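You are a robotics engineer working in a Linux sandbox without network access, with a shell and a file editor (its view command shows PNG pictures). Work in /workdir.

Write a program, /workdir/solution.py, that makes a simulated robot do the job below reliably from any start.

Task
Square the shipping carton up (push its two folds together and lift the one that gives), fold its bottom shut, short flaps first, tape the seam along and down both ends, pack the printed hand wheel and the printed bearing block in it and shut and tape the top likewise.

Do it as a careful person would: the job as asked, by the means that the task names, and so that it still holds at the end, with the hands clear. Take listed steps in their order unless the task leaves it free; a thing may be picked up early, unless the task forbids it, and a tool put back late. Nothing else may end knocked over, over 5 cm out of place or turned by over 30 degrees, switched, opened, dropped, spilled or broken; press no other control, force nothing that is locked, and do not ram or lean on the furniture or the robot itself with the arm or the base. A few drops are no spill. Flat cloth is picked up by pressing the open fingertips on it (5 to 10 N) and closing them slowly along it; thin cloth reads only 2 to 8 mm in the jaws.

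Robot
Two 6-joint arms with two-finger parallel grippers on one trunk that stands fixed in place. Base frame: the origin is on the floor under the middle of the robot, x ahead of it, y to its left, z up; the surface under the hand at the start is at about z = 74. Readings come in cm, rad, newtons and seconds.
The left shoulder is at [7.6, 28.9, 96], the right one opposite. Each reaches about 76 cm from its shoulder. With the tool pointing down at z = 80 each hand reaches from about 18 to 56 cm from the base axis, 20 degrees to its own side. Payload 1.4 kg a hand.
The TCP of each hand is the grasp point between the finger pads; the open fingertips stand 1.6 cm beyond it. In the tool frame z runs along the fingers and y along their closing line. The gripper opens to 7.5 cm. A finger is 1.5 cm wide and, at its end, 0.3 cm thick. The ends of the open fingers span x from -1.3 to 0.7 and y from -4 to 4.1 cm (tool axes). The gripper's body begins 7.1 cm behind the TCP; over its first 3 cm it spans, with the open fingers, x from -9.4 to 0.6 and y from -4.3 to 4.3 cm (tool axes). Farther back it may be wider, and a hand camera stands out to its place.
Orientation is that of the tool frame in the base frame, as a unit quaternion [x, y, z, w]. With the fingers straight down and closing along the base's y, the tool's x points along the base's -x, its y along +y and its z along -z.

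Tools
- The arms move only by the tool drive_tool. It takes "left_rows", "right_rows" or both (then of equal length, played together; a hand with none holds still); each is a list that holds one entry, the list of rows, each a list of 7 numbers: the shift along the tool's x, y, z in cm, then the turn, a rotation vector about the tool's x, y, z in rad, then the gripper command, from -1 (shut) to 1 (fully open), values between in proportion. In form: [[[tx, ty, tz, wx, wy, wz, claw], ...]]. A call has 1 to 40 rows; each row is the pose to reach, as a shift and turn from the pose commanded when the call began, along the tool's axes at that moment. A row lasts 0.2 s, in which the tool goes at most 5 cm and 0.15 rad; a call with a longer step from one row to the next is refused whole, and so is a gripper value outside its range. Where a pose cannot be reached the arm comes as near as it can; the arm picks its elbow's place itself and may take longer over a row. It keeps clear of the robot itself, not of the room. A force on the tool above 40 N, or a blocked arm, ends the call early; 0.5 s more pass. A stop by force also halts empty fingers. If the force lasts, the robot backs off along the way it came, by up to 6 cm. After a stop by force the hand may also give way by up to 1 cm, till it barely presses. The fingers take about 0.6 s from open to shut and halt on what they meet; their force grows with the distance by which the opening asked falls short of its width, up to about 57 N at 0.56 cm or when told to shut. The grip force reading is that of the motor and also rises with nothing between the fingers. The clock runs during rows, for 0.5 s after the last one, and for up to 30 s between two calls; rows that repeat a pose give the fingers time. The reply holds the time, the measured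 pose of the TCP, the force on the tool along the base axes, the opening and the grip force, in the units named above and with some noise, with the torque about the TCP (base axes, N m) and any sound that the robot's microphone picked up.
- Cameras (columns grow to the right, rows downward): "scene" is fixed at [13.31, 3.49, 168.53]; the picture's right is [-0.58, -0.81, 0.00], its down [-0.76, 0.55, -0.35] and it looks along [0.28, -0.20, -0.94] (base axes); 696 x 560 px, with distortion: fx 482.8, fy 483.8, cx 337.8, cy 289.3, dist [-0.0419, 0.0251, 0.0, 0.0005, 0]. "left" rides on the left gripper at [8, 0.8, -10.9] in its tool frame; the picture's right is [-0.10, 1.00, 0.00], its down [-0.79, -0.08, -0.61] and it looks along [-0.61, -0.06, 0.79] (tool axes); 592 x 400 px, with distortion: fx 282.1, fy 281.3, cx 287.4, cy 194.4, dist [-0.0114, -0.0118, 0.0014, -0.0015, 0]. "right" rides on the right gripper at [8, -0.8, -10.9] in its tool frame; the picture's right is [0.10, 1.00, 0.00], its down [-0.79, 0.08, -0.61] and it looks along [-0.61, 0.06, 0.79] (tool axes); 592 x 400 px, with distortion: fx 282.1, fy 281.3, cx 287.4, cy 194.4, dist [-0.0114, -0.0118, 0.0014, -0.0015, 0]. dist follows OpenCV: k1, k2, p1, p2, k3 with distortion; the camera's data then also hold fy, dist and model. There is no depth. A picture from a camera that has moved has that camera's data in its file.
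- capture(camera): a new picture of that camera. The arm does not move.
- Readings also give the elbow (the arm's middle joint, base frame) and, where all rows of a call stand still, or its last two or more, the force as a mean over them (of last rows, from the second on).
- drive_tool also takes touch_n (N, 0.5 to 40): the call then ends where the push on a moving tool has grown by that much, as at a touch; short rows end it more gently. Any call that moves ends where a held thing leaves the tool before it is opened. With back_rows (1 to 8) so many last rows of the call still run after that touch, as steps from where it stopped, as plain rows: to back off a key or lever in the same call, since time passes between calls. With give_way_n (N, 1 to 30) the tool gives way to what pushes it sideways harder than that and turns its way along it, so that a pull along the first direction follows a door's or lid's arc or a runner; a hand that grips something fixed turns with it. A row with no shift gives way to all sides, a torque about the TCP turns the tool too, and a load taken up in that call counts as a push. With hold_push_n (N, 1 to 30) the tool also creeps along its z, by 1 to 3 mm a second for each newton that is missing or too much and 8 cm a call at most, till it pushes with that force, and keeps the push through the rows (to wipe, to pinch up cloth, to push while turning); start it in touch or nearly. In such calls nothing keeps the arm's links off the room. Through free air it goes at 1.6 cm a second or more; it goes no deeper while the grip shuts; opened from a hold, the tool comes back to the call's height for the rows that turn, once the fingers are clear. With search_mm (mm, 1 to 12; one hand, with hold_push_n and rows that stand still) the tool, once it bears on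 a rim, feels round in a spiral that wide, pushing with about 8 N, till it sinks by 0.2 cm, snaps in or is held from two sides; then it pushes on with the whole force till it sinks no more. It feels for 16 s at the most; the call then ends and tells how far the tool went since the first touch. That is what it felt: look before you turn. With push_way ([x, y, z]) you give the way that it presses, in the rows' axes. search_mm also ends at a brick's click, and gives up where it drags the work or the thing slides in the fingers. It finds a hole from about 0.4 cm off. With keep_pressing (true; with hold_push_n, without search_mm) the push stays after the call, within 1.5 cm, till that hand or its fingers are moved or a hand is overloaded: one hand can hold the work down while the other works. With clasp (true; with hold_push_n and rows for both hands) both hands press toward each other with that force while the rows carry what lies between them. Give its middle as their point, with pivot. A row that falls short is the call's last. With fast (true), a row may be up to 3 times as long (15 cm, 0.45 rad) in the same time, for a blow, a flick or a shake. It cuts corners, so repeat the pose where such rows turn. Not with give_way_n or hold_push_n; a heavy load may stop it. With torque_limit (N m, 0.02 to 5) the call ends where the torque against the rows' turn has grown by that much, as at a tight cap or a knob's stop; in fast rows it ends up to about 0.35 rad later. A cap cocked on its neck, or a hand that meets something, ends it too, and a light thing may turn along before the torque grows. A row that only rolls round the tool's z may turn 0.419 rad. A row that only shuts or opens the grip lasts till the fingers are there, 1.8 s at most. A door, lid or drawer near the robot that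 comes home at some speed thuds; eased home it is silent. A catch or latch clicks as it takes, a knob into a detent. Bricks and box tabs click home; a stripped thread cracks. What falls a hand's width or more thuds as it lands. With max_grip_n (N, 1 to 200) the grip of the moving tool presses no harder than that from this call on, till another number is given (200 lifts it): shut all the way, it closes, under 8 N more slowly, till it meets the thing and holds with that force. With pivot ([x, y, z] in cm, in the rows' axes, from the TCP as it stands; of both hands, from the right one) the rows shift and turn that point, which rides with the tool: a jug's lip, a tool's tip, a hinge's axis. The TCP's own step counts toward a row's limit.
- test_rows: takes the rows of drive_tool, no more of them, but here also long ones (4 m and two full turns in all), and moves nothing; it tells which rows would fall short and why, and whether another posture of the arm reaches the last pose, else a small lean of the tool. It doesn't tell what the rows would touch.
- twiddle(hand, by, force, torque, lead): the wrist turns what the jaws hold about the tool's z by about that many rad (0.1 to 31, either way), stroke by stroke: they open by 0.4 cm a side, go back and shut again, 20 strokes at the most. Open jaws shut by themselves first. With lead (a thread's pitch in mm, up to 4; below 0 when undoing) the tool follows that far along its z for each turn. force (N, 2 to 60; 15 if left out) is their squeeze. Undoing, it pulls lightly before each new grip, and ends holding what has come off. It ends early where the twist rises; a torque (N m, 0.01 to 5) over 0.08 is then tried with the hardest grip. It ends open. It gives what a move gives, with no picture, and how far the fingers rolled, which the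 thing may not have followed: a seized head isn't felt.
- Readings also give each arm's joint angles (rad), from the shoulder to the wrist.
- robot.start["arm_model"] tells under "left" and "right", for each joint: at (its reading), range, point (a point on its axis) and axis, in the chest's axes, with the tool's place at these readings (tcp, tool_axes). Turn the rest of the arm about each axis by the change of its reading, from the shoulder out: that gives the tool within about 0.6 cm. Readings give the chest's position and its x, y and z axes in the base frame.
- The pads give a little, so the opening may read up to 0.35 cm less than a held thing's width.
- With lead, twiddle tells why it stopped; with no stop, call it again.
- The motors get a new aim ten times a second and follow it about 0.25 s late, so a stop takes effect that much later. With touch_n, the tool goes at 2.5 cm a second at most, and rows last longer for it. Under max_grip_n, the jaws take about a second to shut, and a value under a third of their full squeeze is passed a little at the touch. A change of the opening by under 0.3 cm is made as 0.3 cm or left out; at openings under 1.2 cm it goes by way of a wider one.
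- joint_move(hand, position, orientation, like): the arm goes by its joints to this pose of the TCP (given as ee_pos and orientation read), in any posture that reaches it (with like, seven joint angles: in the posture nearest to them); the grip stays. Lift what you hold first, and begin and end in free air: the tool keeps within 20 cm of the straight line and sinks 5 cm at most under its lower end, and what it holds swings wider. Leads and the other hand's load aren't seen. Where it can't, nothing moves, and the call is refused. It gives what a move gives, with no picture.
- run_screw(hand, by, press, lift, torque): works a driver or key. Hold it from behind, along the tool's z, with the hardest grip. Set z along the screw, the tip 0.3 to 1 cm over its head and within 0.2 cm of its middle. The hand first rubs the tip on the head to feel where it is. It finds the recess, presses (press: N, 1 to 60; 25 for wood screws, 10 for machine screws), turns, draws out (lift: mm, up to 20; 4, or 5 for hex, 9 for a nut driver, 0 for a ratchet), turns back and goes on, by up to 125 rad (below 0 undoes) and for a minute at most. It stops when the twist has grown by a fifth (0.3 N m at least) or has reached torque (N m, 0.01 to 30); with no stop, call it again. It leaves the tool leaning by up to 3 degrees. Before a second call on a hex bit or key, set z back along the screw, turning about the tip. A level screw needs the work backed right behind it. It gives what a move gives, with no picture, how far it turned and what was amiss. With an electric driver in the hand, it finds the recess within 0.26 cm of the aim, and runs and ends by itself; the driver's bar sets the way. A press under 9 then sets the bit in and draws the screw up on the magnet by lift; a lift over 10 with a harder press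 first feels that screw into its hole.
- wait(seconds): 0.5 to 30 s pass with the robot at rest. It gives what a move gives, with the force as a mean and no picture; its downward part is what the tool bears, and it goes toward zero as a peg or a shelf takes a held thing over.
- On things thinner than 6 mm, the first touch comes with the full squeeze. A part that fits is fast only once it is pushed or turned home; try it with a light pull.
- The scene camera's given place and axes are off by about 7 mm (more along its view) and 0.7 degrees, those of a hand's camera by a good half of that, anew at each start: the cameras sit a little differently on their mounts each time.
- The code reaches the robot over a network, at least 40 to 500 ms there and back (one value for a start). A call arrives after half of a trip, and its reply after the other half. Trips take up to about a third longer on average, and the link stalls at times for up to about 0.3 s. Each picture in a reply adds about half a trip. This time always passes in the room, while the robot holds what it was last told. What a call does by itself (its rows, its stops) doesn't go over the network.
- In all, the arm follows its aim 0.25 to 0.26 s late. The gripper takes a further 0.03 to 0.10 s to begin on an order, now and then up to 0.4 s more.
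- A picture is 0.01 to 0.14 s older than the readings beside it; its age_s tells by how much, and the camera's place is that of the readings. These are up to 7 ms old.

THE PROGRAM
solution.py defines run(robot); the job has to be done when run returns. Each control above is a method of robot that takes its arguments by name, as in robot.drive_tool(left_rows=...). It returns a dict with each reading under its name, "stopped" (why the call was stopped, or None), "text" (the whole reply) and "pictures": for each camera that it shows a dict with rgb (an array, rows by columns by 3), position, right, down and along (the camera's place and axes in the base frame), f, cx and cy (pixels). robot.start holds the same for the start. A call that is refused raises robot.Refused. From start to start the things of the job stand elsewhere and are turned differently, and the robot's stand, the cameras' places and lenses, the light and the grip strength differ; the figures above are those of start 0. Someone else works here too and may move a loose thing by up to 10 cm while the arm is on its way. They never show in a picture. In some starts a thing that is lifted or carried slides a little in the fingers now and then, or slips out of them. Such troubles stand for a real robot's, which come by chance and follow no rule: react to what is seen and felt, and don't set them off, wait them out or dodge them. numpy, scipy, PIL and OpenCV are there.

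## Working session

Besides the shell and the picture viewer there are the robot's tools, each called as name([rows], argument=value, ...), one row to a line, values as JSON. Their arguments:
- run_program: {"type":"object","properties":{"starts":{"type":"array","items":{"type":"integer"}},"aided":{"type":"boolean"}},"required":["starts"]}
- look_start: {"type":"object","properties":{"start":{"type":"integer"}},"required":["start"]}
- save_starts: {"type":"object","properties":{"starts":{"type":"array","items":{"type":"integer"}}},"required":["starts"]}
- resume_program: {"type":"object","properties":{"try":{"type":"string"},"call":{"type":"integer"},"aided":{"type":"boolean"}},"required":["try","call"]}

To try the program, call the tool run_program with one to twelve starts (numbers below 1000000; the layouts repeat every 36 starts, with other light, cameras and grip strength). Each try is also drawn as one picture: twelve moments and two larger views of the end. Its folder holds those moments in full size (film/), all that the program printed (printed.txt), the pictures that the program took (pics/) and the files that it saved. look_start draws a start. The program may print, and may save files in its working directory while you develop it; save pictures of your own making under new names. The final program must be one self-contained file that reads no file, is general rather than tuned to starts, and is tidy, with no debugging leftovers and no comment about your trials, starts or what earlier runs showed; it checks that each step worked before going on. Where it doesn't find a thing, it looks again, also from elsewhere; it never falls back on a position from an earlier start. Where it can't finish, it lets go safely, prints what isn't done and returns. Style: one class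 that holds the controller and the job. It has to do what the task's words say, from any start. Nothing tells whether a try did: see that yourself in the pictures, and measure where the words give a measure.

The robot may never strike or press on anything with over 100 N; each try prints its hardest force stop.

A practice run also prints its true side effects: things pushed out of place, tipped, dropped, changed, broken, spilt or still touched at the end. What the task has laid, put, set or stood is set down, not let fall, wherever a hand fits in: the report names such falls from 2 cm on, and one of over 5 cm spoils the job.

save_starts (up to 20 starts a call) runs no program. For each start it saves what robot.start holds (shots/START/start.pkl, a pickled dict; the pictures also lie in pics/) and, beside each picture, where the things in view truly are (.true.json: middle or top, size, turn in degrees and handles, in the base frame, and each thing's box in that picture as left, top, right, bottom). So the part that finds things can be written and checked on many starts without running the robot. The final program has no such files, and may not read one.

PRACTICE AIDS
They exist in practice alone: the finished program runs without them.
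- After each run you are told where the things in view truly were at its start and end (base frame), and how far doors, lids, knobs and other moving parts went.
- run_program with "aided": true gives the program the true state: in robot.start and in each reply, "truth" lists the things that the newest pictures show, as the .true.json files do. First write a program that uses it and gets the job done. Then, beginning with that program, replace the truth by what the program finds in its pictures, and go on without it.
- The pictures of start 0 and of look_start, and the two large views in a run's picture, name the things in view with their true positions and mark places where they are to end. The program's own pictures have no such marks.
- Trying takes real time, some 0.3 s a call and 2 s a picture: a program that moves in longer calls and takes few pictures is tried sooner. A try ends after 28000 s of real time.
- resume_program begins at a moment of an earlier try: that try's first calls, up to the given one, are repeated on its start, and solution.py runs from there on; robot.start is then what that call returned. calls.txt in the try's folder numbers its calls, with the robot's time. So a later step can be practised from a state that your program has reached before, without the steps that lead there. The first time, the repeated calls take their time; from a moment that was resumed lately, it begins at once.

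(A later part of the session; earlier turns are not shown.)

```bash
cd /workdir && cat src/4_steps.py
```

```text
    # ---------------------------------------------------------------- the wheel and the block

    def grasps(self, name, thing, most_tilt=50):
        """Poses from which to take a part, the most upright first."""
        found = []
        yaws = [(thing.yaw + flip + skew, abs(skew)) for flip in (0, 180) for skew in (0, -20, 20)]
        for (yaw, skew), pitch, roll, along in product(
                yaws if name == "block" else [(yaw, 0) for yaw in range(-150, 151, 15)],
                (0, 15, -15, 30, -30, 40, 48), (0, 12, -12), (0, -2.2) if name == "block" else (0,)):
            tilt = np.hypot(pitch, roll)
            if tilt <= most_tilt:
                place = thing.centre * V(1, 1, 0) + (TABLE + 0.9 + abs(roll) / 20) * Z
                place = place + along * heading(thing.yaw) * np.sign(cos(yaw - thing.yaw))
                R = Rz(yaw) @ Ry(-pitch) @ Rx(roll) @ DOWN
                place = place + (R[:, 2] * V(1, 1, 0)) * 0.8
                cost = abs(pitch) + 2 * abs(roll) + skew - 8 * along + (name == "wheel") * abs(yaw) / 30
                found.append((cost, (place - R @ TIP, R)))
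        return [pose for _, pose in sorted(found, key=lambda grasp: grasp[0])]

    def best_grasp(self, name, spot=None, most_tilt=50):
        """The hand and the pose for taking a part, so that it can also be set down at the spot; or None."""
        thing, best = self.things[name], (0, None)
        for pose, hand in product(self.grasps(name, thing, most_tilt), HANDS):
            if inverse(hand, pose)[1] > 0.02:
                ease = self.ease(hand, [pose, self.above(pose)], 7.5, (name, "arm"))
                if spot is not None and ease > best[0]:
                    ease = min(ease, self.placing(hand, name, pose, thing.centre, spot)[0])
                best = max(best, (ease, (hand, pose)), key=lambda option: option[0])
                if ease >= 0.7:
                    break
        return best[1]

    def placing(self, hand, name, pose, middle, spot):
        """Ease and pose for setting a part that is held in this pose down at a spot."""
        radial = azimuth(spot - SHOULDER * V(1, -SIDE[hand], 1)) - azimuth(pose[1][:, 1]) + 90
        options = []
        for off in (0, -25, 25, -50, 50):
            turn = Rz(radial + off)
            down = (spot + 0.2 * Z + turn @ (pose[0] - middle), turn @ pose[1])
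            options.append((self.ease(hand, [down, self.above(down)], 7, (name, "arm")) - abs(off) / 500, down))
        return max(options, key=lambda option: option[0])

    @staticmethod
    def above(pose, height=6):
        return pose[0] + height * unit(Z - pose[1][:, 2]), pose[1]

    def pick(self, name, spot=None):
        """Takes a part. Gives the hand and the part's pose in the tool's axes."""
        for _ in range(4):
            grasp = self.best_grasp(name, spot)
            if grasp is None:
                raise Trouble("the " + name + " is out of reach")
            hand, pose = grasp
            self.give_room(hand)
            self.travel({hand: (*self.above(pose), 7.5)})
            planned = self.things[name]
            thing = self.things[name] = self.see_close(hand, name)
            turned = wrap(thing.yaw - planned.yaw, 180) if name == "block" else 0
            pose = (thing.centre + Rz(turned) @ (pose[0] - planned.centre), Rz(turned) @ pose[1])
            if np.linalg.norm(thing.centre - planned.centre) > 2.5 or abs(turned) > 20 or inverse(hand, pose)[1] < 0:
                continue
            self.follow({hand: [self.above(pose, 4), pose]}, speed=1.5)
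            held = self.grip(0, hand, force=25) > 0.6
            if held:
                del self.things[name]
                middle = pose[1].T @ (thing.centre - pose[0])
                self.load[hand] = np.array([[*middle, SIZE[name][0] / 2.5]])
                self.follow({hand: [self.above(pose)]})
                return hand, (middle, pose[1].T @ Rz(thing.yaw))
            self.follow({hand: [(*pose, 7.5), self.above(pose)]})
        raise Trouble("the " + name + " could not be gripped")

    def give_room(self, hand):
        """Takes the other arm out of this one's way."""
        other = OTHER[hand]
        if SIDE[other] * self.aim[other][0][1] < 35:
            self.travel({other: (V(30, 48 * SIDE[other], 97), Rz(35 * SIDE[other]) @ DOWN)})

    def store(self, name, keep_out):
        """Moves a part to a free place outside these boxes, near to the left hand."""
        spots = np.array([(x, y, TABLE + SIZE[name][2] / 2) for x in np.arange(self.edge + 3.5, 62, 1)
                          for y in np.arange(self.side - 3.5, -35, -1) if x < self.foot - 4 or y > self.end + 6])
        room = np.min([box_distance(spots * V(1, 1, 0) + box[0] * Z, box) - SIZE[name][0] / 2
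                       for box in keep_out + [carton_box(self.carton)]], 0)
        for ball in np.vstack([thing_balls(other, thing) for other, thing in self.things.items() if other != name]):
            room = np.minimum(room, np.linalg.norm(spots - ball[:3], axis=1) - ball[3] - 5)
        far = np.maximum(np.hypot(spots[:, 0] - 6, spots[:, 1] - 30) - 52, 0) + np.maximum(29 - spots[:, 0], 0)
        brink = np.maximum(5.5 - np.minimum(spots[:, 0] - self.edge, self.side - spots[:, 1]), 0)
        way = np.linalg.norm(spots - self.things[name].centre, axis=1)
        spot = spots[np.argmax(np.minimum(room, 2) - 0.25 * far - 0.3 * brink - 0.01 * way)]
        hand, (middle, axes) = self.pick(name, spot)
        held, load = self.aim[hand], self.load[hand]
        self.load[hand] = None
        pose = self.placing(hand, name, held, held[0] + held[1] @ middle, spot)[1]
        self.load[hand] = load
        self.travel({hand: self.above(pose)}, speed=3)
        self.follow({hand: [pose]}, speed=1.2)
        self.let_go(hand, name)
        self.things[name] = Thing(spot, azimuth(pose[1] @ axes[:, 0]))
        self.follow({hand: [self.above(pose)]}, hold=0)

    def let_go(self, hand, name):
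        if self.now[hand + "_width"] < 0.6:
            raise Trouble("the " + name + " slipped out")
        self.grip(min(self.now[hand + "_width"] + 1.6, 7.5), hand)
        self.load[hand] = None

    def clear_away(self, keep_out):
        """Moves the parts that lie in these boxes."""
        for name in sorted(set(PARTS) & set(self.things), key=lambda part: -self.things[part].centre[1]):
            balls = thing_balls(name, self.things[name])
            if min((box_distance(balls[:, :3] * V(1, 1, 0) + box[0] * Z, box) - balls[:, 3]).min() for box in keep_out) < 0:
                self.store(name, keep_out)

    def pack(self, name):
        """Sets a part on the carton's floor, the block along one long wall and the wheel along the other."""
        if not self.best_grasp(name, most_tilt=33):
            self.store(name, self.work_room())
        hand, (middle, axes) = self.pick(name)
        centre, along = self.carton.centre * V(1, 1, 0), heading(self.long_axis())
        aside = np.cross(Z, along) * (-1 if name == "block" else 1)
        options = []
        for pitch in (0, 8, 15, 21):
            R = leaning(along, pitch)
            tilted = Rot.from_rotvec(np.cross(aside, Z) * np.radians(11)).as_matrix() @ R
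            height = TABLE + 2 * BOARD + 0.3 + np.abs((tilted @ axes)[2]) @ SIZE[name] / 2 - (tilted @ middle)[2]
            place = centre + (0.16 * pitch - 0.2) * along
            poses = [(place + (TABLE + 22) * Z, leaning(along, pitch + 12)), (place + (TABLE + 13) * Z, R),
                     (place + aside * (3.2 if name == "block" else 2.2) + height * Z, tilted)]
            options.append((self.ease(hand, poses, 3.0) - pitch / 100, poses))
        poses = max(options, key=lambda option: option[0])[1]
        self.travel({hand: poses[0]}, speed=3)
        self.follow({hand: poses[1:]}, speed=1.2)
        self.let_go(hand, name)
        self.follow({hand: poses[1::-1]}, hold=0)

    # ---------------------------------------------------------------- the flat carton

    def work_place(self, top):
        """Where the carton stands to be folded and taped."""
        handle = self.gun_pose(self.gun_home, DOWN)[0]
        return V(np.clip(self.edge + 12.5, 39, 47), min(max(-5 if top else -10, handle[1] + 29), self.side - 12), 0)

    def work_yaw(self, top):
        return -21 if top else np.interp(self.work_place(top)[1], (-10, -4), (-20, -13))

    def work_room(self):
        return [(self.work_place(False) + TABLE * Z, Rz(yaw), V(12, 10.5, 9)) for yaw in (0, 45, 90, 135)]

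    def flat_way(self):
        """Places and yaws through which the flat carton slides to where it can be squared."""
        gun = thing_balls("gun", self.things["gun"])
        start, yaw = self.carton.centre, azimuth(self.carton.axes[:, 2])
        x = min(max(42, self.edge + 13), self.foot - 14)
        y = min(max((gun[:, 1] + gun[:, 3]).max() + 25.5, -26), self.side - 21)
        if abs(yaw) < 7 and -2 < start[0] - x < 5 and -1 < start[1] - y < 6:
            return [(start, yaw)]
        end, best = V(x, y, start[2]), (-99, None)
        for bulge in product((0, -3, -6, -9), (0, 3, 6)):
            way = [(start + f * (end - start) + sin(180 * f) * V(*bulge, 0), (1 - f) * yaw) for f in np.linspace(0, 1, 9)]
            room = 2.0
            for place, turn in way[1:-1]:
                box = (place + 2.5 * Z, Rz(turn), V(12.4, 18.3, 3))
                room = min(room, (box_distance(gun[:, :3], box) - gun[:, 3]).min(), place[0] - self.edge - 9,
                           self.foot - place[0] - np.abs(box[1][0]) @ box[2])
            best = max(best, (room - 0.1 * np.linalg.norm(bulge), way), key=lambda option: option[0])
        return best[1]

    def make_room(self):
        way = self.flat_way()
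        boxes = [(place, Rz(yaw), V(13.4, 19.3, 3)) for place, yaw in way[1:]]
        fold = (way[-1][0] + Rz(way[-1][1]) @ V(0, 21.5, 0), Rz(way[-1][1]), V(4, 4, 3))
        self.clear_away(boxes + [fold] + self.work_room())

    def slide(self):
        """Presses on the flat carton with both hands and slides it into place."""
        way = self.flat_way()
        if len(way) == 1:
            return
        yaw = way[0][1]
        spot = heading(90 - np.clip(yaw / 2, -45, 45)) * (12 if abs(yaw) > 45 else 15)

        def presses(hand, back, tilt):
            stops = [(way[0], 4, 0), (way[0], 0.5, 0), *[(stop, -0.4, 4) for stop in way], (way[-1], 4, 0)]
            poses = []
            for (place, turn), height, force in stops:
                tip = (place + Rz(turn) @ (SIDE[hand] * spot - back * X)) * V(1, 1, 0)
                R = leaning(unit(tip - V(6, 30 * SIDE[hand], 0)), tilt)
                poses.append((*touching(hand, tip + (TABLE + 0.9 + height) * Z, R, -force * Z), 0))
            return poses
        ways = {hand: max([(self.ease(hand, presses(hand, back, tilt), 0) - back / 30 - tilt / 300, presses(hand, back, tilt))
                           for back, tilt in product((0, 4) if abs(yaw) < 45 else (0,), (15, 28, 40))],
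                          key=lambda option: option[0])[1] for hand in HANDS}
        self.travel({hand: ways[hand][0] for hand in HANDS})
        if self.moved():
            return self.slide()
        self.follow({hand: ways[hand][1:] for hand in HANDS}, speed=1.2)
        self.carton = resting(way[-1][0], LYING, self.carton.shear, self.carton.flaps)
        self.see_carton()

    def fold_grip(self, hand, tilt=35):
        """The tool's axes for pushing on a fold of the lying carton."""
        return Rz(azimuth(self.carton.axes[:, 2])) @ Rx(-SIDE[hand] * tilt) @ Ry(-15) @ DOWN

    def at_fold(self, hand, place, force=(0, 0, 0), tilt=35):
        """The command that puts the shut fingertips at a place beside the lying carton."""
        return (*touching(hand, place, self.fold_grip(hand, tilt), force), 0)

    def set_on_table(self, places):
        """Sets the fingertips on the table at these places. Gives the places at which the hands feel it."""
        self.travel({hand: self.at_fold(hand, places[hand] + 4.5 * Z) for hand in places})
        if self.moved():
            raise Trouble("the carton was moved")
        self.follow({hand: [self.at_fold(hand, places[hand] + up * Z) for up in (1, -0.5)] for hand in places}, speed=0.8)
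        return {hand: places[hand] + Z * (self.tip(hand)[2] - TABLE) for hand in places}

    def open_up(self):
        height = 0.7
        for _ in range(7):
            height += 0.17 if self.open_flat(height) == "stiff" else -0.25
            self.see_carton()
            if self.carton.shear > 30:
                return
        raise Trouble("the carton does not open")

    def open_flat(self, height):
        """Pushes the two folds together, lifts the right one and carries it over the top."""
        left, middle = self.carton.axes[:, 0], self.carton.centre * V(1, 1, 0) + TABLE * Z
        felt = self.set_on_table({hand: middle + SIDE[hand] * (LONG + SHORT + 2) * left for hand in HANDS})
        corner, fold = felt["left"] - 2.2 * left, felt["right"] + height * Z
        self.follow({"left": [self.at_fold("left", place) for place in (felt["left"] + 0.15 * Z, corner + 0.15 * Z, corner)],
                     "right": [self.at_fold("right", fold + way * left) for way in (0, 0.3, 0.6)]}, speed=0.7)
        fold[2] += np.clip(fold[2] - self.tip("right")[2], -0.4, 0.4)
        self.follow({"right": [self.at_fold("right", fold + way * left) for way in (0.9, 3.3)]}, speed=0.6)
        fold += left * ((self.tip("right") - fold) @ left)

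        def arc(angle, force, out=0):
            place = fold + 2 * SHORT * left + (2 * SHORT + out) * (Z * sin(angle) - left * cos(angle))
            return self.at_fold("right", place, force * unit(corner - place))
        self.follow({"right": [arc(0, 5), arc(7, 8), arc(10, 14), arc(10, 16), arc(20, 15), arc(32, 12)]}, speed=0.5, hold=2)
        stiff = (self.tip("right") - fold) @ left < 2
        if stiff:
            ways = {"right": [arc(20, 8), arc(3, 3), arc(2, 0, 2), arc(15, 0, 3)]}
        else:
            self.follow({"right": [arc(45, 6), arc(65, 2), arc(85, 2, -0.8), arc(107, 2, -1.2)],
                         "left": [self.at_fold("left", corner, tilt=tilt) for tilt in (35, 40, 48, 52)]}, speed=1)
            self.wait(25)
            ways = {"right": [arc(85, 0, -0.8), arc(65, 0), arc(52, 0), arc(47, 0, 4)]}
            self.carton = resting(corner - left * (LONG + 4.4), self.carton.axes, 55, self.carton.flaps)
        self.follow(ways, speed=1, hold=0)
        self.follow({"left": [self.shifted("left", 3 * left + 4 * Z)]}, hold=0)
        return "stiff" if stiff else "gave"

    def stand_up(self):
        """Takes the lying carton by its uppermost bottom flap and stands it on its top flaps."""
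        carton, options = self.carton, []
        yaw, end = azimuth(carton.axes[:, 2]), np.minimum(self.work_place(False), V(45, 99, 0))
        deep = 2 * SHORT * sin(carton.shear)
        for hand, aside, steep, flat in product(HANDS[::-1], (3, 0), (80, 74), (14, 22, 30)):
            def hold(hinge, pitch, turn, width=0.0, back=0):
                R = Rz(turn) @ Ry(min(pitch, steep)) @ frame(X, SIDE[hand] * Y)
                return hinge - (5.1 + back) * R[:, 2], R, width
            first = carton.centre + carton.axes @ V(SIDE[hand] * aside - 2, deep / 2, -WALL)
            last = end + V(deep / 2, SIDE[hand] * aside - 2, TABLE + FLAP + 2 * WALL)
            way = [hold(first - 5 * carton.axes[:, 2] + Z, flat + 4, yaw, 5.6), hold(first, flat, yaw, 5.6)]
            for share, tipped, pitch in ((0.1, 14, flat + 8), (0.35, 32, flat + 22), (0.55, 48, 52), (0.75, 70, 72), (0.87, 81, 76),
                                         (1, 90, 78), (1, 90, 80)):
                height = TABLE + 0.1 + deep * cos(tipped) + (FLAP + 2 * WALL) * sin(tipped)
                way.append(hold((first + share * (last - first)) * V(1, 1, 0) + height * Z, pitch, yaw * (1 - share)))
            way += [hold(last, 76, 0, 4.5, 3), hold(last, 66, 0, 4.5, 5.5)]
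            options.append((self.ease(hand, way, 4.5) - flat / 200, hand, way))
        _, hand, way = max(options, key=lambda option: option[0])
        self.give_room(hand)
        self.travel({hand: way[0]})
        if self.moved():
            return self.stand_up()
        self.follow({hand: way[1:2]})
        self.pinch(hand)
        self.follow({hand: way[2:-2]}, speed=1.2, turn=0.08)
        self.grip(4.5, hand)
        self.follow({hand: way[-2:]}, speed=1.5, hold=0)
        self.carton = resting(end, Rz(90) @ BOTTOM_UP, carton.shear, carton.flaps)
        self.see_carton()

    def pinch(self, *hands):
        if self.grip(0, *hands, force=30) < 0.12:
            self.grip(5, *hands)
            self.follow({hand: [self.above(self.aim[hand])] for hand in hands}, hold=0)
            raise Trouble("the fingers missed the flap")

    # ---------------------------------------------------------------- the standing carton

    def long_axis(self, near=0):
        return near + wrap(azimuth(self.carton.axes[:, 0]) - near, 180)

    def rim(self):
        """The middle of the carton's upper end, level with the hinges of the long flaps."""
        return self.carton.centre + WALL * Z

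    def top_is_up(self):
        return self.carton.axes[2, 2] > 0.5

    def set_flaps(self, long, angle):
        flaps = self.carton.flaps.copy()
        flaps[2 * self.top_is_up() + long] = angle
        self.carton = self.carton._replace(flaps=flaps)

    def turn(self, place, yaw):
        """Takes the standing carton by a long flap and sets it at this place, with its long axis along this yaw."""
        start, options = self.rim(), []
        shift = (place - start) * V(1, 1, 0)
        least = wrap(yaw - self.long_axis(), 180)
        if abs(least) < 6 and np.linalg.norm(shift) < 2:
            return
        for twist, hand, wall, lean, tilt in product([least] + [least - np.sign(least) * 180] * int(abs(least) > 50),
                                                     HANDS[::-1], (1, -1), (1, -1), (25, 12, 38)):
            along = heading(self.long_axis())
            R = leaning(lean * along, tilt)
            spot = wall * SHORT * np.cross(Z, along) - 2 * lean * along + 6.2 * Z
            way = [(start + spot + 4.5 * Z - 2 * lean * along, R, 4.9), (start + spot, R, 4.9)]
            way += [(start + f * shift + Rz(f * twist) @ spot + min(1, 8 * f, 8 - 8 * f) * Z, Rz(f * twist) @ R, 0)
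                    for f in np.linspace(0.1, 1, 10)]
            way.append((way[-1][0] + 4.2 * Z - Rz(twist) @ along * 2 * lean, way[-1][1], 4.9))
            options.append((self.ease(hand, way, 4.9) - abs(twist) / 1000 - abs(tilt - 25) / 200, hand, way, twist))
        _, hand, way, twist = max(options, key=lambda option: option[0])
        self.give_room(hand)
        self.travel({hand: way[0]})
        if self.moved():
            return self.turn(place, yaw)
        self.follow({hand: way[1:2]}, speed=1.5)
        self.pinch(hand)
        self.follow({hand: way[2:-1]}, speed=1.5, turn=0.1, hold=2)
        self.grip(4.9, hand)
        self.follow({hand: way[-1:]}, speed=1.5, hold=0)
        self.carton = self.carton._replace(centre=self.carton.centre + shift, axes=Rz(twist) @ self.carton.axes)
        self.see_carton()

    def square(self):
        for _ in range(4):
            self.twist()
            if abs(self.carton.shear - 90) < 6:
                return
        raise Trouble("the carton does not stay square")

    def twist(self):
        """Both hands take the short flaps, bend the walls past square for a time, and tuck the flaps in at square."""
        start, yaw, shear = self.rim(), self.long_axis(90), self.carton.shear
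        shift = (np.minimum(self.work_place(False), V(45, 99, 0)) - start) * V(1, 1, 0)
        over = 140 if shear < 95 else 70
        stops = [(0, shear, 4.5, 6), (0, shear, 0, 6), *[(f, shear + f * (over - shear), 0.5, 0) for f in np.linspace(0, 1, 6)],
                 (1, (over + 92) / 2, 0.5, 0), (1, 92, 0, 0)]
        tucks = [(0, 5, 0, 0), (15, 5.3, 0, 8), (30, 5.3, 5, 13), (45, 5, 12, 17), (60, 4.6, 18, 19), (80, 4.3, 22, 21),
                 (100, 4, 22, 22), (70, 4.4, 20, 5), (40, 5.3, 12, 0), (10, 9.5, 5, 0)]

        def grips(hand, tilt):
            poses = []
            for share, angle, lift, width in stops:
                turn = yaw + share * (90 - yaw) - 0.6 * max(angle - 92, 0)
                wall = heading(turn + angle - 180)
                place = start + share * shift + SIDE[hand] * LONG * heading(turn) + (5.8 + lift) * Z - (1 + lift / 2.5) * wall
                poses.append((place, leaning(wall, tilt), width))
            for angle, radius, bend, moment in tucks:
                inward = -SIDE[hand] * Y
                place = start + shift - LONG * inward - 0.4 * Z + radius * (inward * sin(angle) + Z * cos(angle))
                R = Rx(-SIDE[hand] * bend) @ leaning(X, np.interp(angle, (20, 70), (tilt, 10)))
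                force = (inward * cos(angle) - Z * sin(angle)) * moment / radius
                poses.append((*touching(hand, place, R, force, V(0, SIDE[hand] * 1.7, 1.6)), 3.2))
            return poses
        ways = {hand: max((grips(hand, tilt) for tilt in (20, 10, 30, 40)), key=lambda poses: self.ease(hand, poses, 4.5))
                for hand in HANDS}
        self.travel({hand: ways[hand][0] for hand in HANDS})
        if self.moved():
            return self.twist()
        self.follow({hand: ways[hand][1:2] for hand in HANDS}, speed=1.5)
        self.pinch(*HANDS)
        self.follow({hand: ways[hand][2:8] for hand in HANDS}, speed=1.2, turn=0.1)
        for _ in range(2):
            self.wait(29 if shear < 70 else 8)
        self.follow({hand: ways[hand][8:10] for hand in HANDS}, speed=1.2, turn=0.1, hold=2)
        self.grip(3.2, *HANDS)
        self.follow({hand: ways[hand][10:] for hand in HANDS}, speed=1, hold=0)
        self.carton = resting(start + shift, Rz(90) @ BOTTOM_UP, 90, (50, 0, 0, 0))
        self.see_carton()

    def fold(self, long):
        """Both hands fold a pair of flaps in from the sides, so that the pushes cancel."""
        outward = heading(self.long_axis(0) + 90 if long else self.long_axis(90))
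        rim = self.rim() - (0 if long else 0.4) * Z

        def stop(hand, angle, radius, tilt, moment, gap=0.6):
            inward = -SIDE[hand] * outward
            normal = inward * cos(angle) - Z * sin(angle)
            place = rim - inward * (SHORT if long else LONG) + radius * (inward * sin(angle) + Z * cos(angle)) - gap * normal
            R = Rot.from_rotvec(np.radians(skew[hand]) * -Y).as_matrix() @ leaning(inward, tilt)
            return (*touching(hand, place, R, normal * moment / radius), 1.5)
        if long:
            stops = [(0, 5.8, 52, 0, 4), (0, 5.8, 52, 0, 1), (10, 5.8, 52, 8), (25, 5.6, 52, 16), (45, 5.2, 52, 24),
                     (60, 5, 52, 26), (75, 4.8, 52, 27), (90, 4.6, 52, 29)]
            back = [(75, 4.8, 52, 16), (60, 5, 52, 8), (40, 5.3, 52, 0), (20, 5.5, 52, 0, 3)]
        else:
            stops = [(0, 5.8, 50, 0, 4), (0, 5.8, 50, 0, 1), (10, 5.8, 50, 6), (25, 5.8, 50, 12), (45, 5.6, 45, 18),
                     (60, 5.3, 40, 19), (75, 5, 35, 20), (90, 4.5, 32, 21), (105, 4.2, 30, 22), (120, 4, 27, 22),
                     (135, 4, 25, 24), (145, 4, 23, 24)]
            back = [(135, 4, 25, 8), (110, 4.3, 28, 4), (90, 4.5, 32, 0), (60, 5, 40, 0), (30, 5.5, 45, 0, 3)]
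        skew = {}
        for hand in HANDS:
            merits = []
            for skew[hand] in range(0, 41, 8):
                merits.append((self.ease(hand, [stop(hand, *s) for s in stops + back], 1.5) - skew[hand] / 200, skew[hand]))
            skew[hand] = max(merits)[1]
        self.travel({hand: stop(hand, *stops[0]) for hand in HANDS})
        if self.moved():
            return self.fold(long)
        self.follow({hand: [stop(hand, *s) for s in stops[1:]] for hand in HANDS}, speed=1)
        self.wait(25 if long else 4)
        self.follow({hand: [stop(hand, *s) for s in back] for hand in HANDS}, speed=1.2, hold=0)
        self.set_flaps(long, 53 if long else 90)
        self.see_carton()

    def tumble(self):
        """Clasps the long walls and tips the carton a quarter turn away from the robot."""
        carton = self.carton
        yaw, last = wrap(azimuth(carton.axes[:, 1]) - 90, 180), abs(carton.axes[2, 2]) < 0.5
        end = V(np.clip(self.edge + 10, 39, 44), max(self.work_place(False)[1], -9), 0)
        end = self.pack_place() if last else end
        stops = [(0, 0, 4, 0, 0), (0, 0, 1, 0, 0), (0, 0, 0, 5, 0), (0, 0, 0, 5, 2)]
        stops += [(min(0.4 + 1.5 * f, 1), f, 0, 5, 2) for f in np.linspace(0, 1, 7)]
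        stops += [(1, 1, 0, 5, -0.1), (1, 1, 1, 0, 0), (1, 1, 4, 0, 0)]

        def turned(moved, tipped):
            axes = Rz(yaw + moved * (-10 - yaw)) @ Ry(90 * tipped) @ Rz(-yaw) @ carton.axes
            return resting(carton.centre + moved * (end - carton.centre), axes, 90, carton.flaps)

        def clasps(hand, pitch, slants):
            poses = []
            for moved, tipped, gap, force, lift in stops:
                slant, way = np.interp(tipped, (0, 1), slants), yaw + moved * (-10 - yaw)
                outward = SIDE[hand] * heading(90 + way)
                R = Rz(way) @ Ry(pitch + 90 * tipped) @ Rz(-SIDE[hand] * slant) @ frame(X, -SIDE[hand] * Y)
                place = turned(moved, tipped).centre + outward * (SHORT + BOARD / 2 + gap) + lift * Z
                poses.append((*touching(hand, place, R, 0.5 * Z * (lift > 0) - force * outward, V(0.6, 0, 1.6)), 5.2))
            return poses
        ways = {}
        for hand in HANDS:
            options = [clasps(hand, pitch, slants) for pitch in (25, 40, 10, 50) for slants in product((55, 45, 68), repeat=2)]
            ways[hand] = max(options, key=lambda poses: self.ease(hand, poses, 5.2))
        self.travel({hand: ways[hand][0] for hand in HANDS})
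        if self.moved():
            return self.tumble()
        self.follow({hand: ways[hand][1:3] for hand in HANDS}, speed=0.8)
        self.follow({hand: ways[hand][3:-2] for hand in HANDS}, speed=1, turn=0.08)
        self.follow({hand: ways[hand][-2:] for hand in HANDS}, speed=0.8, hold=0)
        self.carton = turned(1, 1)
        self.see_carton()

    def pack_place(self):
        x = np.clip(self.edge + 9.5, 38.5, 45)
        return V(x, max(self.work_place(False)[1], np.interp(x, (38, 45), (-8, -3))), 0)
```

```bash
cd /workdir && cat src/5_tape.py; cat dev/devx.py dev/build.py dev/lg.py dev/film.py dev/env.py dev/ed.py
```

```text
    # ---------------------------------------------------------------- the tape gun

    def gun_pose(self, gun, hold, grip=GUN_GRIP):
        return gun.centre + Rz(gun.yaw) @ grip, Rz(gun.yaw) @ hold

    def taping_ease(self, gun):
        """How well the right hand can take the gun for taping as it lies."""
        pose = self.gun_pose(gun, GUN_HOLD)
        return self.ease("right", [pose, self.above(pose, 8)], 5.2, ("gun", "arm"))

    def take_gun(self, hold, grip=GUN_GRIP):
        for _ in range(4):
            planned = self.things["gun"]
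            self.travel({"right": (*self.above(self.gun_pose(planned, hold, grip), 8), 6.5)})
            gun = self.things["gun"] = self.see_close("right", "gun")
            if np.linalg.norm(gun.centre - planned.centre) > 2.5:
                raise Trouble("the gun was moved")
            pose = self.gun_pose(gun, hold, grip)
            self.follow({"right": [self.above(pose, 5), pose]}, speed=1.5)
            if 1.5 < self.grip(0, "right") < 3.2:
                del self.things["gun"]
                self.load["right"] = np.column_stack([(GUN_BALLS[:, :3] - grip) @ hold, GUN_BALLS[:, 3]])
                return gun
            self.follow({"right": [(*pose, 6.5), self.above(pose, 8)]})
        raise Trouble("the gun could not be gripped")

    def carrying(self, pose, hold, grip, share=1.0):
        return pushing("right", pose, ((GUN_MIDDLE - grip) @ hold, share * GUN_WEIGHT * Z))

    def set_gun_down(self, gun, hold, grip=GUN_GRIP):
        pose = self.gun_pose(gun, hold, grip)
        self.follow({"right": [self.carrying((pose[0] + 0.6 * Z, pose[1]), hold, grip), pose]}, speed=1)
        self.let_go("right", "gun")
        self.things["gun"] = gun
        self.follow({"right": [self.above(pose, 8)]}, hold=0)

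    def swivel_gun(self, goal):
        """Takes the gun from its handle's end and lays it at the goal."""
        gun, options = self.things["gun"], []
        for pitch, back in product((0, 12, 24, 36), (0, 2.5)):
            hold, grip = Ry(-pitch) @ DOWN, GUN_GRIP - back * X
            poses = [self.gun_pose(place, hold, grip) for place in (gun, goal)]
            ease = self.ease("right", poses + [self.above(pose, 8) for pose in poses], 5.2, ("gun", "arm"))
            options.append((ease - pitch / 200 - back / 10, hold, grip))
        _, hold, grip = max(options, key=lambda option: option[0])
        gun = self.take_gun(hold, grip)
        first, last = (self.gun_pose(place, hold, grip) for place in (gun, goal))
        self.follow({"right": [self.carrying((p + 2 * Z, R), hold, grip) for p, R in
                               (first, between(first, last, 0.5), last)]}, speed=1.2, turn=0.09, hold=0)
        self.set_gun_down(goal, hold, grip)

    def ready_gun(self):
        """Lays the gun so that the hand gets the grip that taping needs."""
        gun = self.things["gun"]
        if self.taping_ease(gun) > 0.5:
            return
        handle, options = gun.centre + Rz(gun.yaw) @ GUN_GRIP, []
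        handle[0] = min(handle[0], max(self.edge + 11, 33))
        for yaw in range(20, 85, 5):
            goal = Thing(handle - Rz(yaw) @ GUN_GRIP, yaw)
            options.append((self.taping_ease(goal) - yaw / 1000, goal))
        self.swivel_gun(max(options, key=lambda option: option[0])[1])

    def put_gun_back(self):
        self.swivel_gun(self.gun_home)

    # ---------------------------------------------------------------- taping

    def seam_axes(self):
        """Axes along the seam away from the robot, to its left and up."""
        return Rz(self.long_axis())

    def roller_command(self, place, pitch, force=(0, 0, 0)):
        """The command that puts the gun's roller at a place; place and force are in the seam's axes."""
        seam = self.seam_axes()
        gun = seam @ Ry(pitch) @ Rx(90)
        pose = (self.rim() + BOARD / 2 * Z + seam @ (place + self.trim + self.aside * Y) + gun @ (GUN_GRIP - ROLLER),
                gun @ GUN_HOLD)
        return pushing("right", pose, ((GUN_MIDDLE - GUN_GRIP) @ GUN_HOLD, GUN_WEIGHT * Z),
                       ((ROLLER - GUN_GRIP) @ GUN_HOLD, seam @ force))

    def roller(self):
        """Where the readings put the roller, in the seam's axes."""
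        p, R = self.pose("right")
        return (p + R @ GUN_HOLD.T @ (ROLLER - GUN_GRIP) - self.rim() - BOARD / 2 * Z) @ self.seam_axes() - self.aside * Y

    def roll(self, place, pitch, force=(0, 0, 0), steer=(1, 1, 1), tries=1, speed=0.8):
        """Moves the roller and corrects its place along the axes that are steered. Counts the rips of drawn tape."""
        rips = 0
        for _ in range(tries):
            self.follow({"right": [self.roller_command(place, pitch, force)]}, speed=speed)
            rips += self.heard.count("rip")
            error = (place - self.roller()) * steer
            self.trim = np.clip(self.trim + 0.7 * error, -2.5, 2.5)
            if np.abs(error).max() < 0.3:
                break
        return rips

    def feel(self, place, pitch, toward, force):
        """Pushes the gun on a face of the carton that it should meet at this place. Gives how much farther it is."""
        steer = 1 - np.abs(toward)
        for depth in (0, 1.5, 3):
            self.roll(place + depth * toward, pitch, force * toward, steer)
            if (self.roller() - place) @ toward < depth + 0.6:
                return (self.roller() - place) @ toward
        raise Trouble("the gun does not meet the carton")

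    def press_seam(self, along, stops, skews):
        """The left hand's commands for bearing on both long flaps: one for each (height, force, opening)."""
        def commands(skew, tilt):
            R = leaning(heading(self.long_axis() + skew), tilt)
            return [(*touching("left", self.rim() + self.seam_axes() @ V(along, 0, BOARD / 2 + height), R, -force * Z,
                               V(0.6, 0, 1.6)), width) for height, force, width in stops]
        return max((commands(*way) for way in product(skews, (42, 50, 58))), key=lambda poses: self.ease("left", poses))

    def tape(self):
        """Holds the long flaps down and rolls tape up the far wall, along the seam and down the near wall."""
        self.give_room("right")
        rest = self.take_gun(GUN_HOLD)
        self.follow({"right": [self.carrying((self.aim["right"][0] + 7 * Z, self.aim["right"][1]), GUN_HOLD, GUN_GRIP)]},
                    speed=1.2, hold=0)
        for _ in range(3):
            hold = self.press_seam(-3, ((7, 0, 7.5), (4, 0, 7.5), (2, 6, 7), (0, 15, 5)), (-25,))
            self.travel({"left": hold[0]})
            if not self.moved():
                break
        self.follow({"left": hold[1:]}, speed=1)
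        if self.tip("left")[2] > self.rim()[2] + 2.4:
            raise Trouble("the long flaps don't lie flat")
        self.set_flaps(1, 90)
        far = self.tape_far_wall()
        top = self.tape_far_end(far)
        self.follow({"left": [hold[1][:2], hold[0][:2]]}, speed=1.5, hold=0)
        self.travel({"left": self.shifted("left", self.seam_axes() @ V(-2, 20, 2))})
        near = far - 2 * REACH
        top = self.tape_top(np.arange(far - 4.4, near + 2, -0.9), top)
        anchor = self.press_seam(5, ((5, 0, 1.5), (0.3, 0, 1.5), (0, 8, 1.5), (0, 17, 1.5)), (-60, -45))
        self.roll(V(near + 3.2, 0, top), 42, -3 * Z, (1, 1, 0))
        self.roll(V(near + 3, 0, top), 40, steer=(1, 1, 0))
        self.travel({"left": anchor[0]})
        self.follow({"left": anchor[1:]}, speed=1)
        self.tape_near_wall(near, top)
        self.follow({"left": anchor[1::-1]}, hold=0)
        self.give_room("right")
        pose = self.gun_pose(rest, GUN_HOLD)
        self.travel({"right": self.carrying((pose[0] + 7 * Z, pose[1]), GUN_HOLD, GUN_GRIP)}, speed=2.5)
        self.set_gun_down(rest, GUN_HOLD)
        self.see_carton()

    def tape_wall(self, along, heights, pitch, force):
        """Rolls up or down a wall, and again a little to the side until both pieces of the leg have stuck."""
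        rips, middle = 0, self.aside
        for attempt, offset in enumerate(OFFSETS):
            self.aside = middle + offset
            for height in heights[::-1] + heights if attempt else heights:
                rips += self.roll(V(along, 0, height), pitch, force, (0, 1, 1))
            if rips >= 2:
                return True
        self.aside = middle
        return False

    def tape_far_wall(self):
        """Feels for the carton's side and far wall, and tapes that wall. Gives the roller's place on it."""
        self.trim, self.aside, beside = np.zeros(3), 0.0, -(SHORT + BOARD / 2 + 3.4)
        clear = V(7.5, beside - 2.5, -3)
        self.travel({"right": self.roller_command(clear, 86)}, speed=2.5)
        aside = self.feel(V(7.5, beside, -3), 86, Y, 2.5)
        self.roll(clear, 86, steer=(1, 0, 1))
        self.follow({"right": [self.roller_command(V(REACH + 2.5, beside - 2, -4), 88)]}, hold=0)
        self.aside = aside
        self.roll(V(REACH + 2.5, 0, -5.5), 88, tries=2, speed=1.5)
        far = REACH - self.feel(V(REACH, 0, -5.5), 88, -X, 2.5)
        self.tape_wall(far, [-5.6, -4, -2.4, -1], 88, -4.5 * X)
        return far - 0.6

    def tape_far_end(self, far):
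        """Lifts the roller over the far edge, sets it down and rolls back to that edge. Gives the height of the top."""
        def land():
            self.roll(V(far + 1.2, 0, -0.8), 88, steer=(0, 1, 0))
            self.roll(V(far + 0.6, 0, 2.8), 86, tries=2)
            self.roll(V(far - 4.4, 0, 2.6), 83, tries=2)
            self.roll(V(far - 4.4, 0, 1), 83, steer=(1, 1, 0))
            self.roll(V(far - 4.4, 0, 1), 83, -3.5 * Z, (1, 1, 0))
            return self.roller()[2]
        top = land()
        for inside in (4.4, 3.6, 2.9, 2.3, 1.8):
            self.roll(V(far - inside, 0, top), 83, -7 * Z, (1, 1, 0))
            if self.roller()[2] < top - 0.9:
                self.trim[0] = 0
                return land()
        return top

    def tape_top(self, stops, top):
        """Rolls along the seam. Where the tape stops ripping, it goes back and tries a little to the side."""
        k, last, attempt, middle = 0, 1, 0, self.aside
        while k < len(stops):
            pitch = np.interp(stops[k], (-9.5, -7, -2, 3, 9), (42, 50, 65, 78, 83))
            if self.roll(V(stops[k], 0, top), pitch, -7 * Z, (1, 1, 0)) and k >= last:
                last, attempt, middle = k, 0, self.aside
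            top = self.roller()[2]
            k += 1
            if k - last > 3:
                attempt = (attempt + 1) % len(OFFSETS)
                self.aside = middle + OFFSETS[attempt]
                k, last = (last + 1, last) if attempt else (k, k - 1)
        return top - 0.7

    def tape_near_wall(self, near, top):
        """Takes the roller over the near edge and down that wall, and snaps the tape."""
        self.roll(V(near + 0.5, 0, top + 0.6), 36, -X, (1, 1, 0))
        for out in (2.8, 4):
            self.roll(V(near - out, 0, top), 35, -X, tries=2)
            self.roll(V(near - out, 0, top - 3.4), 35, -Z, (1, 1, 0))
            if self.roller()[2] < top - 2.6:
                break
        near += self.feel(V(near - 0.5, 0, top - 3.4), 35, X, 2.5) - 0.5
        self.tape_wall(near, [top - depth for depth in (2.6, 4, 5.4, 6.6)], 36, V(4.2, 0, -1))
        self.roll(V(near - 2.5, 0, top - 7), 50, steer=(0, 0, 0))
        self.follow({"right": [self.roller_command(V(near - 3, 0, 8), 60)]}, speed=1.5)

    # ---------------------------------------------------------------- the job

    def steps(self):
        def shut(top):
            return [("turn", lambda: self.turn(self.work_place(top), 90)) if top else ("square", self.square), ("fold short", lambda: self.fold(0)),
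                    ("turn back", lambda: self.turn(self.work_place(top), self.work_yaw(top))), ("fold long", lambda: self.fold(1)),
                    ("ready gun", self.ready_gun), ("tape", self.tape)]
        return [("survey", self.survey), ("make room", self.make_room), ("slide", self.slide), ("open", self.open_up),
                ("stand up", self.stand_up), *shut(False), ("tumble", self.tumble), ("tumble", self.tumble),
                ("pack block", lambda: self.pack("block")), ("pack wheel", lambda: self.pack("wheel")),
                *shut(True), ("put gun back", self.put_gun_back), ("clear", self.look)]

import pickle, base64, time, traceback
from scipy.optimize import least_squares
np.set_printoptions(precision=1, suppress=True, linewidth=200)
NAMES={"block":"printed bearing block","wheel":"printed hand wheel","gun":"red tape gun"}
class Spy:
    def __init__(s,robot,job): s.r=robot; s.start=robot.start; s.Refused=robot.Refused; s.n=CFG.get("call",0); s.job=job
    def __getattr__(s,k):
        f=getattr(s.r,k)
        def g(**a):
            r=f(**a); s.n+=1; s.job.spy(k,a,r); return r
        return g
def things_of(r):
    t=r.get("truth"); t=t["things"] if isinstance(t,dict) else t
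    return {x["name"]:x for x in t or []}
LAST=[2.0]
def true_carton(T,guess):
    obs=[]
    for k,w in enumerate(("front","left","back","right")):
        n="shipping carton"+("" if w=="front" else f" {w} wall")
        if n in T: obs.append((k,0,V(*T[n]["centre"])))
        for e,end in ((-1,"bottom"),(1,"top")):
            n=f"shipping carton {w} {end} flap"
            if n in T: obs.append((k,e,V(*T[n]["pivot"])))
    if len(obs)<5:
        if "shipping carton" not in T or "shipping carton inside" not in T: return None
        f=V(*T["shipping carton"]["centre"]); v=V(*T["shipping carton inside"]["top"])-f; a=-heading(T["shipping carton"]["yaw"])
        if abs(v@a)>1.5: return None
        R=Rot.align_vectors([a,unit(v)],[X,unit(V(0,7.6,-4.2))],weights=[1,5])[0].as_matrix(); sh=LAST[0]
        return Carton(f+SHORT*R@V(-cos(sh),sin(sh),0),R,sh,np.full((2,4),np.nan))
    ang={w:T.get(f"shipping carton {w} wall",{}).get("now") for w in ("left","right","back")}
    sh=[a if w!="back" else 180-a for w,a in ang.items() if a is not None]
    def res(x,R0):
        R=Rot.from_rotvec(x[3:6]).as_matrix()@R0; d=V(-cos(x[6]),sin(x[6]),0)
        W=[-SHORT*d,LONG*X,SHORT*d,-LONG*X]
        return np.r_[np.concatenate([x[:3]+R@(W[k]+e*(4.8-.4*(k%2))*Z)-p for k,e,p in obs]),[(x[6]-s)*.3 for s in sh]]
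    m=np.mean([o[2] for o in obs],0)
    fits=[(least_squares(res,np.r_[m,0,0,0,sh[0] if sh else 90],args=(R0,)),R0) for R0 in ([guess.axes,guess.axes@Rz(180)] if guess else [LYING,Rz(90)@LYING,Rz(-90)@LYING])]
    f,R0=min(fits,key=lambda f:f[0].cost); x=f.x
    fl=np.array([[T.get(f"shipping carton {w} {end} flap",{}).get("now",np.nan) for w in ("left","front","right","back")] for end in ("bottom","top")])
    LAST[0]=x[6]
    return Carton(x[:3],Rot.from_rotvec(x[3:6]).as_matrix()@R0,x[6],fl)
def show(c):
    k=np.argmax(abs(c.axes[2])); tilt=np.degrees(np.arccos(min(1,abs(c.axes[2,k]))))
    return f"c={c.centre} up={'+-'[int(c.axes[2,k]<0)]}{'abt'[k]} yaw={azimuth(c.axes[:,2 if k<2 else 0]):.0f} tilt={tilt:.0f} sh={c.shear:.0f} fl="+"|".join(" ".join("-" if np.isnan(v) else f"{v:.0f}" for v in r) for r in np.reshape(c.flaps,(2,-1)))
class Dev(Job):
    def __init__(s,robot):
        s.T={}; s.flaps=np.zeros((2,4)); s.tag=""; s.k=0; s.eye=None
        super().__init__(Spy(robot,s)); s.T=things_of(robot.start)
        if CFG.get("state"): s.__dict__.update(pickle.loads(base64.b64decode(CFG["state"])))
        else: s.eye=V(*robot.start["pictures"]["scene"]["position"]); s.T0=s.T
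    def spy(s,k,a,r):
        if "truth" in r: s.T=things_of(r)
        line=f"[{s.robot.n}] {k[:5]} t={r.get('time_s')}"
        if k=="drive_tool":
            for h in HANDS:
                if h+"_rows" in a: line+=f" {h[0]}{len(a[h+'_rows'][0])} {V(*r[h+'_ee_pos'])} F{V(*r[h+'_wrist_force'])} w{r[h+'_width']}"
        line+=" "+" ".join(l for l in r["text"].split("\n") if "heard" in l)+(" STOP "+r["stopped"][:120] if r.get("stopped") else "")
        if "reach" in r["text"]: line+="\n  # TEXT "+" ".join(l for l in r["text"].split("\n") if "reach" in l)[:400]; print(line)
        c=true_carton(s.T,s.carton) if s.carton else None
        if c: line+="\n        "+show(c); s.flaps=np.where(np.isnan(c.flaps),s.flaps,c.flaps)
        open("log.txt","a").write(line+"\n")
        if r.get("stopped"): print(line)
    def play(s,rows,**o):
        c=CFG.get("chunk")
        if not c or "travel" in [t.name for t in traceback.extract_stack()[-3:]]: return super().play(rows,**o)
        for i in range(0,max(map(len,rows.values())),c): super().play({h:r[i:i+c] for h,r in rows.items()},**o)
    def travel(s,goals,*a,**k):
        super().travel(goals,*a,**k)
        for h in goals:
            d,r=apart(s.aim[h],s.reading(h))
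            if (d>1.6 or r>.09) and s.load[h] is None: s.note("DRIFT",h,round(d,1),round(r,2)); print("DRIFT",s.tag,h,round(d,1),round(r,2))
    def note(s,*a):
        open("log.txt","a").write("  # "+" ".join(map(str,a))+"\n")
    def capture(s,camera):
        p=super().capture(camera)
        if p is not None: pickle.dump(dict(pic=p,truth=s.T,true=(lambda c:c and tuple(c))(true_carton(s.T,s.carton)),flaps=s.flaps,tag=s.tag,k=s.k,q={h:s.joints(h) for h in HANDS},width={h:s.now[h+"_width"] for h in HANDS},load=s.load,carton=s.carton and tuple(s.carton),things={n:tuple(t) for n,t in s.things.items()}),open(f"cap{s.robot.n:03d}_{camera}.pkl","wb"))
        return p
    def true_thing(s,name):
        t=s.T.get(NAMES[name]); return t and Thing(V(*t["centre"]),t["yaw"])
    def roll(s,place,pitch,force=(0,0,0),*a,**k):
        d=super().roll(place,pitch,force,*a,**k); g=s.T.get(NAMES["gun"]); c=true_carton(s.T,s.carton); x=""
        if g and c:
            G=s.pose("right")[1]@GUN_HOLD.T; az=s.long_axis()+wrap(azimuth(c.axes[:,0])-s.long_axis(),180)
            x=(V(*g["centre"])+G@ROLLER-c.centre-4.98*Z)@Rz(az)
            x[1]+=14.15*cos(pitch)*sin(wrap(g["yaw"]-azimuth(G[:,0]),180))*(pitch<80)
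        s.note("ROLL",place,round(pitch),V(*force),"read",s.roller(),"true~",x,"as",round(s.aside,1),"RIP"*d,"SNAP" if "snap" in s.heard else "")
        return d
    def feel(s,*a):
        r=super().feel(*a); s.note("FEEL",round(r,2)); return r
    def save(s,n):
        pickle.dump((s.robot.n,{k:(tuple(v) if k=="carton" and v else {n:tuple(t) for n,t in v.items()} if k=="things" else tuple(v) if k=="gun_home" else v) for k,v in s.__dict__.items() if k not in ("robot","now","T")}),open(f"state{n:02d}.pkl","wb"))
    def main(s):
        steps=s.steps(); t0=time.time()
        for s.k in range(CFG.get("first",0),min(len(steps),CFG.get("last",99)+1)):
            s.tag=steps[s.k][0]
            s.save(s.k)
            s.note("STEP",s.k,s.tag)
            try: steps[s.k][1]()
            except Exception as e:
                tb=traceback.extract_tb(e.__traceback__)
                print(f"FAIL {s.k} {s.tag} call {s.robot.n}: {e!r} @"," > ".join(f"{t.name}:{t.lineno}" for t in tb[1:]))
                if not isinstance(e,Trouble): print(tb[-1].line)
                try: s.capture("scene")
                except Exception: pass
                return False
        s.save(s.k+1); print("DONE",s.k,"calls",s.robot.n,"t",s.now["time_s"],"real",round(time.time()-t0)); return True
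class Aided(Dev):
    def adopt(s):
        c=true_carton(s.T,s.carton)
        if c is None: raise Trouble("no carton in truth")
        s.note("SEEN",show(c),"WANT",s.carton and show(s.carton))
        k=np.argmax(abs(c.axes[2])); up=c.axes[:,k]*np.sign(c.axes[2,k])
        R=Rot.align_vectors([Z],[up])[0].as_matrix()@c.axes
        if s.carton is not None:
            if R[:,0]@s.carton.axes[:,0]<0: R=R@Rz(180)
            if abs(R[2]@s.carton.axes[2])<.7 or up[2]<.95: raise Trouble("carton lies otherwise "+show(c))
        s.carton=resting(c.centre,R,c.shear,s.carton.flaps if s.carton else (0,0,0,0))
    def survey(s):
        m=true_carton(s.T0,None); g=None
        s.look(np.array([(x,y,TABLE) for x in (28,45,62) for y in range(-62,26,12)]))
        s.adopt()
        for n in NAMES: s.things[n]=s.true_thing(n) or s.look_gun()
        s.gun_home=s.things["gun"]
        key=min(CFG["edges"],key=lambda k:np.linalg.norm(V(*k)-np.r_[s.things["wheel"].centre[:2],s.things["block"].centre[:2]]))
        s.edge,s.side=CFG["edges"][key]; lf=s.T.get("carton leaflet")
        s.foot=lf["centre"][0]-10.5 if lf else s.edge+37; s.end=lf["centre"][1]+22 if lf else s.side-10
        print("edge",s.edge,"side",s.side,"foot",round(s.foot,1),"gun",s.gun_home)
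    def look_gun(s):
        s.travel({"right":(V(45,-52,98),Rz(-25)@leaning(X,0))}); s.capture("right"); return s.true_thing("gun")
    def see_carton(s):
        s.look(); s.adopt()
        if s.tag=="tape" and CFG.get("inspect"):
            for k,(dx,dy,dz,yaw,tilt) in enumerate(((0,14,13,-90,25),)):
                s.travel({"left":(s.rim()+V(dx,dy,dz),Rz(yaw)@leaning(X,tilt)@Rz(0))}); s.capture("left")
            s.look()
    def moved(s):
        old=s.carton; s.capture("scene")
        if true_carton(s.T,old) is None: return False
        s.adopt()
        m=np.linalg.norm(old.centre-s.carton.centre)>1.5 or apart(old,s.carton)[1]>.1
        if m: print("MOVED carton",s.tag,s.carton.centre-old.centre)
        return m
    def see_close(s,hand,name):
        s.capture(hand); t=s.true_thing(name)
        if t is None: s.capture("scene"); t=s.true_thing(name)
        if t is None: s.note("not seen",name); return s.things[name]
        if np.linalg.norm(t.centre-s.things[name].centre)>1.5: print("MOVED",name,s.tag,t.centre-s.things[name].centre)
        return t
def run(robot):
    job=globals()[CFG.get("cls","Aided")](robot)
    if CFG.get("state"):
        job.carton=job.carton and Carton(*job.carton); LAST[0]=job.carton.shear if job.carton else 2; job.things={n:Thing(*t) for n,t in job.things.items()}
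        if hasattr(job,"gun_home"): job.gun_home=Thing(*job.gun_home)
    job.main()
#!/usr/bin/env python3
# build.py [cls=Aided] [last=k] [run=NN first=k]
import sys,glob,pickle,base64; sys.path.insert(0,'/workdir/dev')
from lay import layout
def build(args):
    cfg={k:(int(v) if v.isdigit() else v) for k,v in (a.split('=') for a in args)}
    E=pickle.load(open('/workdir/dev/edges.pkl','rb')); E.update({4:(23.5,26),12:(30.2,30),17:(25.2,9),28:(24.5,20),33:(19.7,30)})
    cfg['edges']={}
    for s in range(36):
        T=layout(s); cfg['edges'][tuple(T['printed hand wheel']['centre'][:2]+T['printed bearing block']['centre'][:2])]=tuple(map(float,E[s]))
    if 'run' in cfg:
        run=glob.glob(f"/workdir/runs/{cfg['run']:03d}_*")[0]
        n,st=pickle.load(open(f"{run}/state{cfg['first']:02d}.pkl",'rb')); cfg['call']=n; cfg['state']=base64.b64encode(pickle.dumps(st)).decode()
        print("resume",run.split('/')[-1],"call",n)
    src="".join(open(f).read() for f in sorted(glob.glob('/workdir/src/[1-5]*.py')))+"\n"+f"CFG={cfg!r}\n"+open('/workdir/dev/devx.py').read()
    compile(src,'solution.py','exec'); return src
if __name__=="__main__": src=build(sys.argv[1:]); open('/workdir/solution.py','w').write(src)
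#!/usr/bin/env python3
# lg.py run [start] first last : compact log of steps
import sys,glob,re
a=sys.argv[1:]; r=a[0].split(':'); d=sorted(glob.glob(f"/workdir/runs/{int(r[0]):03d}_start{r[1] if len(r)>1 else '*'}"))[0]
lo,hi=(int(a[1]),int(a[2] if len(a)>2 and a[2].isdigit() else a[1])) if len(a)>1 and a[1].isdigit() else (0,99)
k=-1; last=None; out=[]
for l in open(d+'/log.txt'):
    l=re.sub(r'\s+',' ',l.strip()).replace('[ ','[').replace(' ]',']').replace('drive ','').replace('. ',' ').replace('.]',']')
    m=re.match(r'# STEP (\d+)',l)
    if m: k=int(m[1])
    if not lo<=k<=hi: continue
    if l.startswith('c=['):
        if l!=last and 'n' not in a: out[-1]+='  | '+l[2:].replace('tilt=0 ','').replace('up=','').replace('fl=','').replace('yaw=','y')
        last=l
    elif 'captu' in l: out.append('cap')
    else: out.append(re.sub(r't=\S+ ','',l).replace(' w0.0',''))
for l in out:
    if l=='cap' or ('n' in a and l[0]!='#' and 'STOP' not in l) or ('r' in a and not (l[0]=='#' or 'STOP' in l)) or ('c' in a and l[0]=='#' and 'STEP' not in l): continue
    print(l[:230])
#!/usr/bin/env python3
# film.py run[:start] idx... : montage of film frames
import sys,glob,cv2,numpy as np
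r=sys.argv[1].split(':'); d=sorted(glob.glob(f"/workdir/runs/{int(r[0]):03d}_start{r[1] if len(r)>1 else '*'}"))[0]
fs=sorted(glob.glob(d+'/film/*')); ims=[cv2.imread(fs[int(i)]) if len(i)<3 else cv2.imread(glob.glob(d+f'/pics/{i}_*.png')[0]) for i in sys.argv[2:]]
ims=[cv2.resize(np.clip(i*1.3,0,255).astype('u1'),(640,int(640*i.shape[0]/i.shape[1]))) for i in ims]
H=max(i.shape[0] for i in ims); ims=[cv2.copyMakeBorder(i,0,H-i.shape[0],0,0,0) for i in ims]
if len(ims)%2 and len(ims)>1: ims.append(ims[0]*0)
cv2.imwrite('/tmp/a.png',np.vstack([np.hstack(ims[i:i+2]) for i in range(0,len(ims),2)]))
import sys,glob,pickle; sys.path.insert(0,'/workdir/dev')
from build import build
exec(compile(build([]),'/tmp/s.py','exec')); open('/tmp/s.py','w').write(build([]))
def rundir(r):
    r=str(r).split(':'); return sorted(glob.glob(f"/workdir/runs/{int(r[0]):03d}_start{r[1] if len(r)>1 else '*'}"))[0]
import re
def sub(f,a,b,n=1):
    f='/workdir/'+f; s=open(f).read(); assert s.count(a)>=1,(f,a); open(f,'w').write(s.replace(a,b) if n==0 else s.replace(a,b,n))
def meth(f,name,new):
    """replace a method (with its decorator) by new text"""
    f='/workdir/'+f; s=open(f).read()
    m=re.search(r"^(    @\w+\n)?    def "+name+r"\(.*?(?=^    def |^    @|^    # ----|^class |^def |\Z)",s,re.S|re.M); assert m,(f,name)
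    open(f,'w').write(s[:m.start()]+(new.strip('\n')+"\n\n" if new.strip() else "")+s[m.end():])
```

```bash
cd /workdir && ls runs | tail -5; ls runs/063*/ runs/063*/pics runs/063*/film; python3 dev/lg.py 63 195 206 c | cut -c1-250
```

```text
059_start27
060_start27
061_start27
062_start27
063_start27
runs/063_start27/:
calls.txt
cap116_right.pkl
cap121_scene.pkl
cap198_scene.pkl
cap200_scene.pkl
cap204_scene.pkl
cap205_scene.pkl
film
film.png
log.txt
pics
printed.txt
solution.py
state10.pkl
state11.pkl

runs/063_start27/film:
00_324s.png
01_347s.png
02_347s.png
03_387s.png
04_408s.png
05_432s.png
06_455s.png
07_479s.png
08_490s.png
09_507s.png
10_507s.png
11_507s.png

runs/063_start27/pics:
151_right.json
151_right.png
157_scene.json
157_scene.png
240_scene.json
240_scene.png
242_scene.json
242_scene.png
246_scene.json
246_scene.png
247_scene.json
247_scene.png
```

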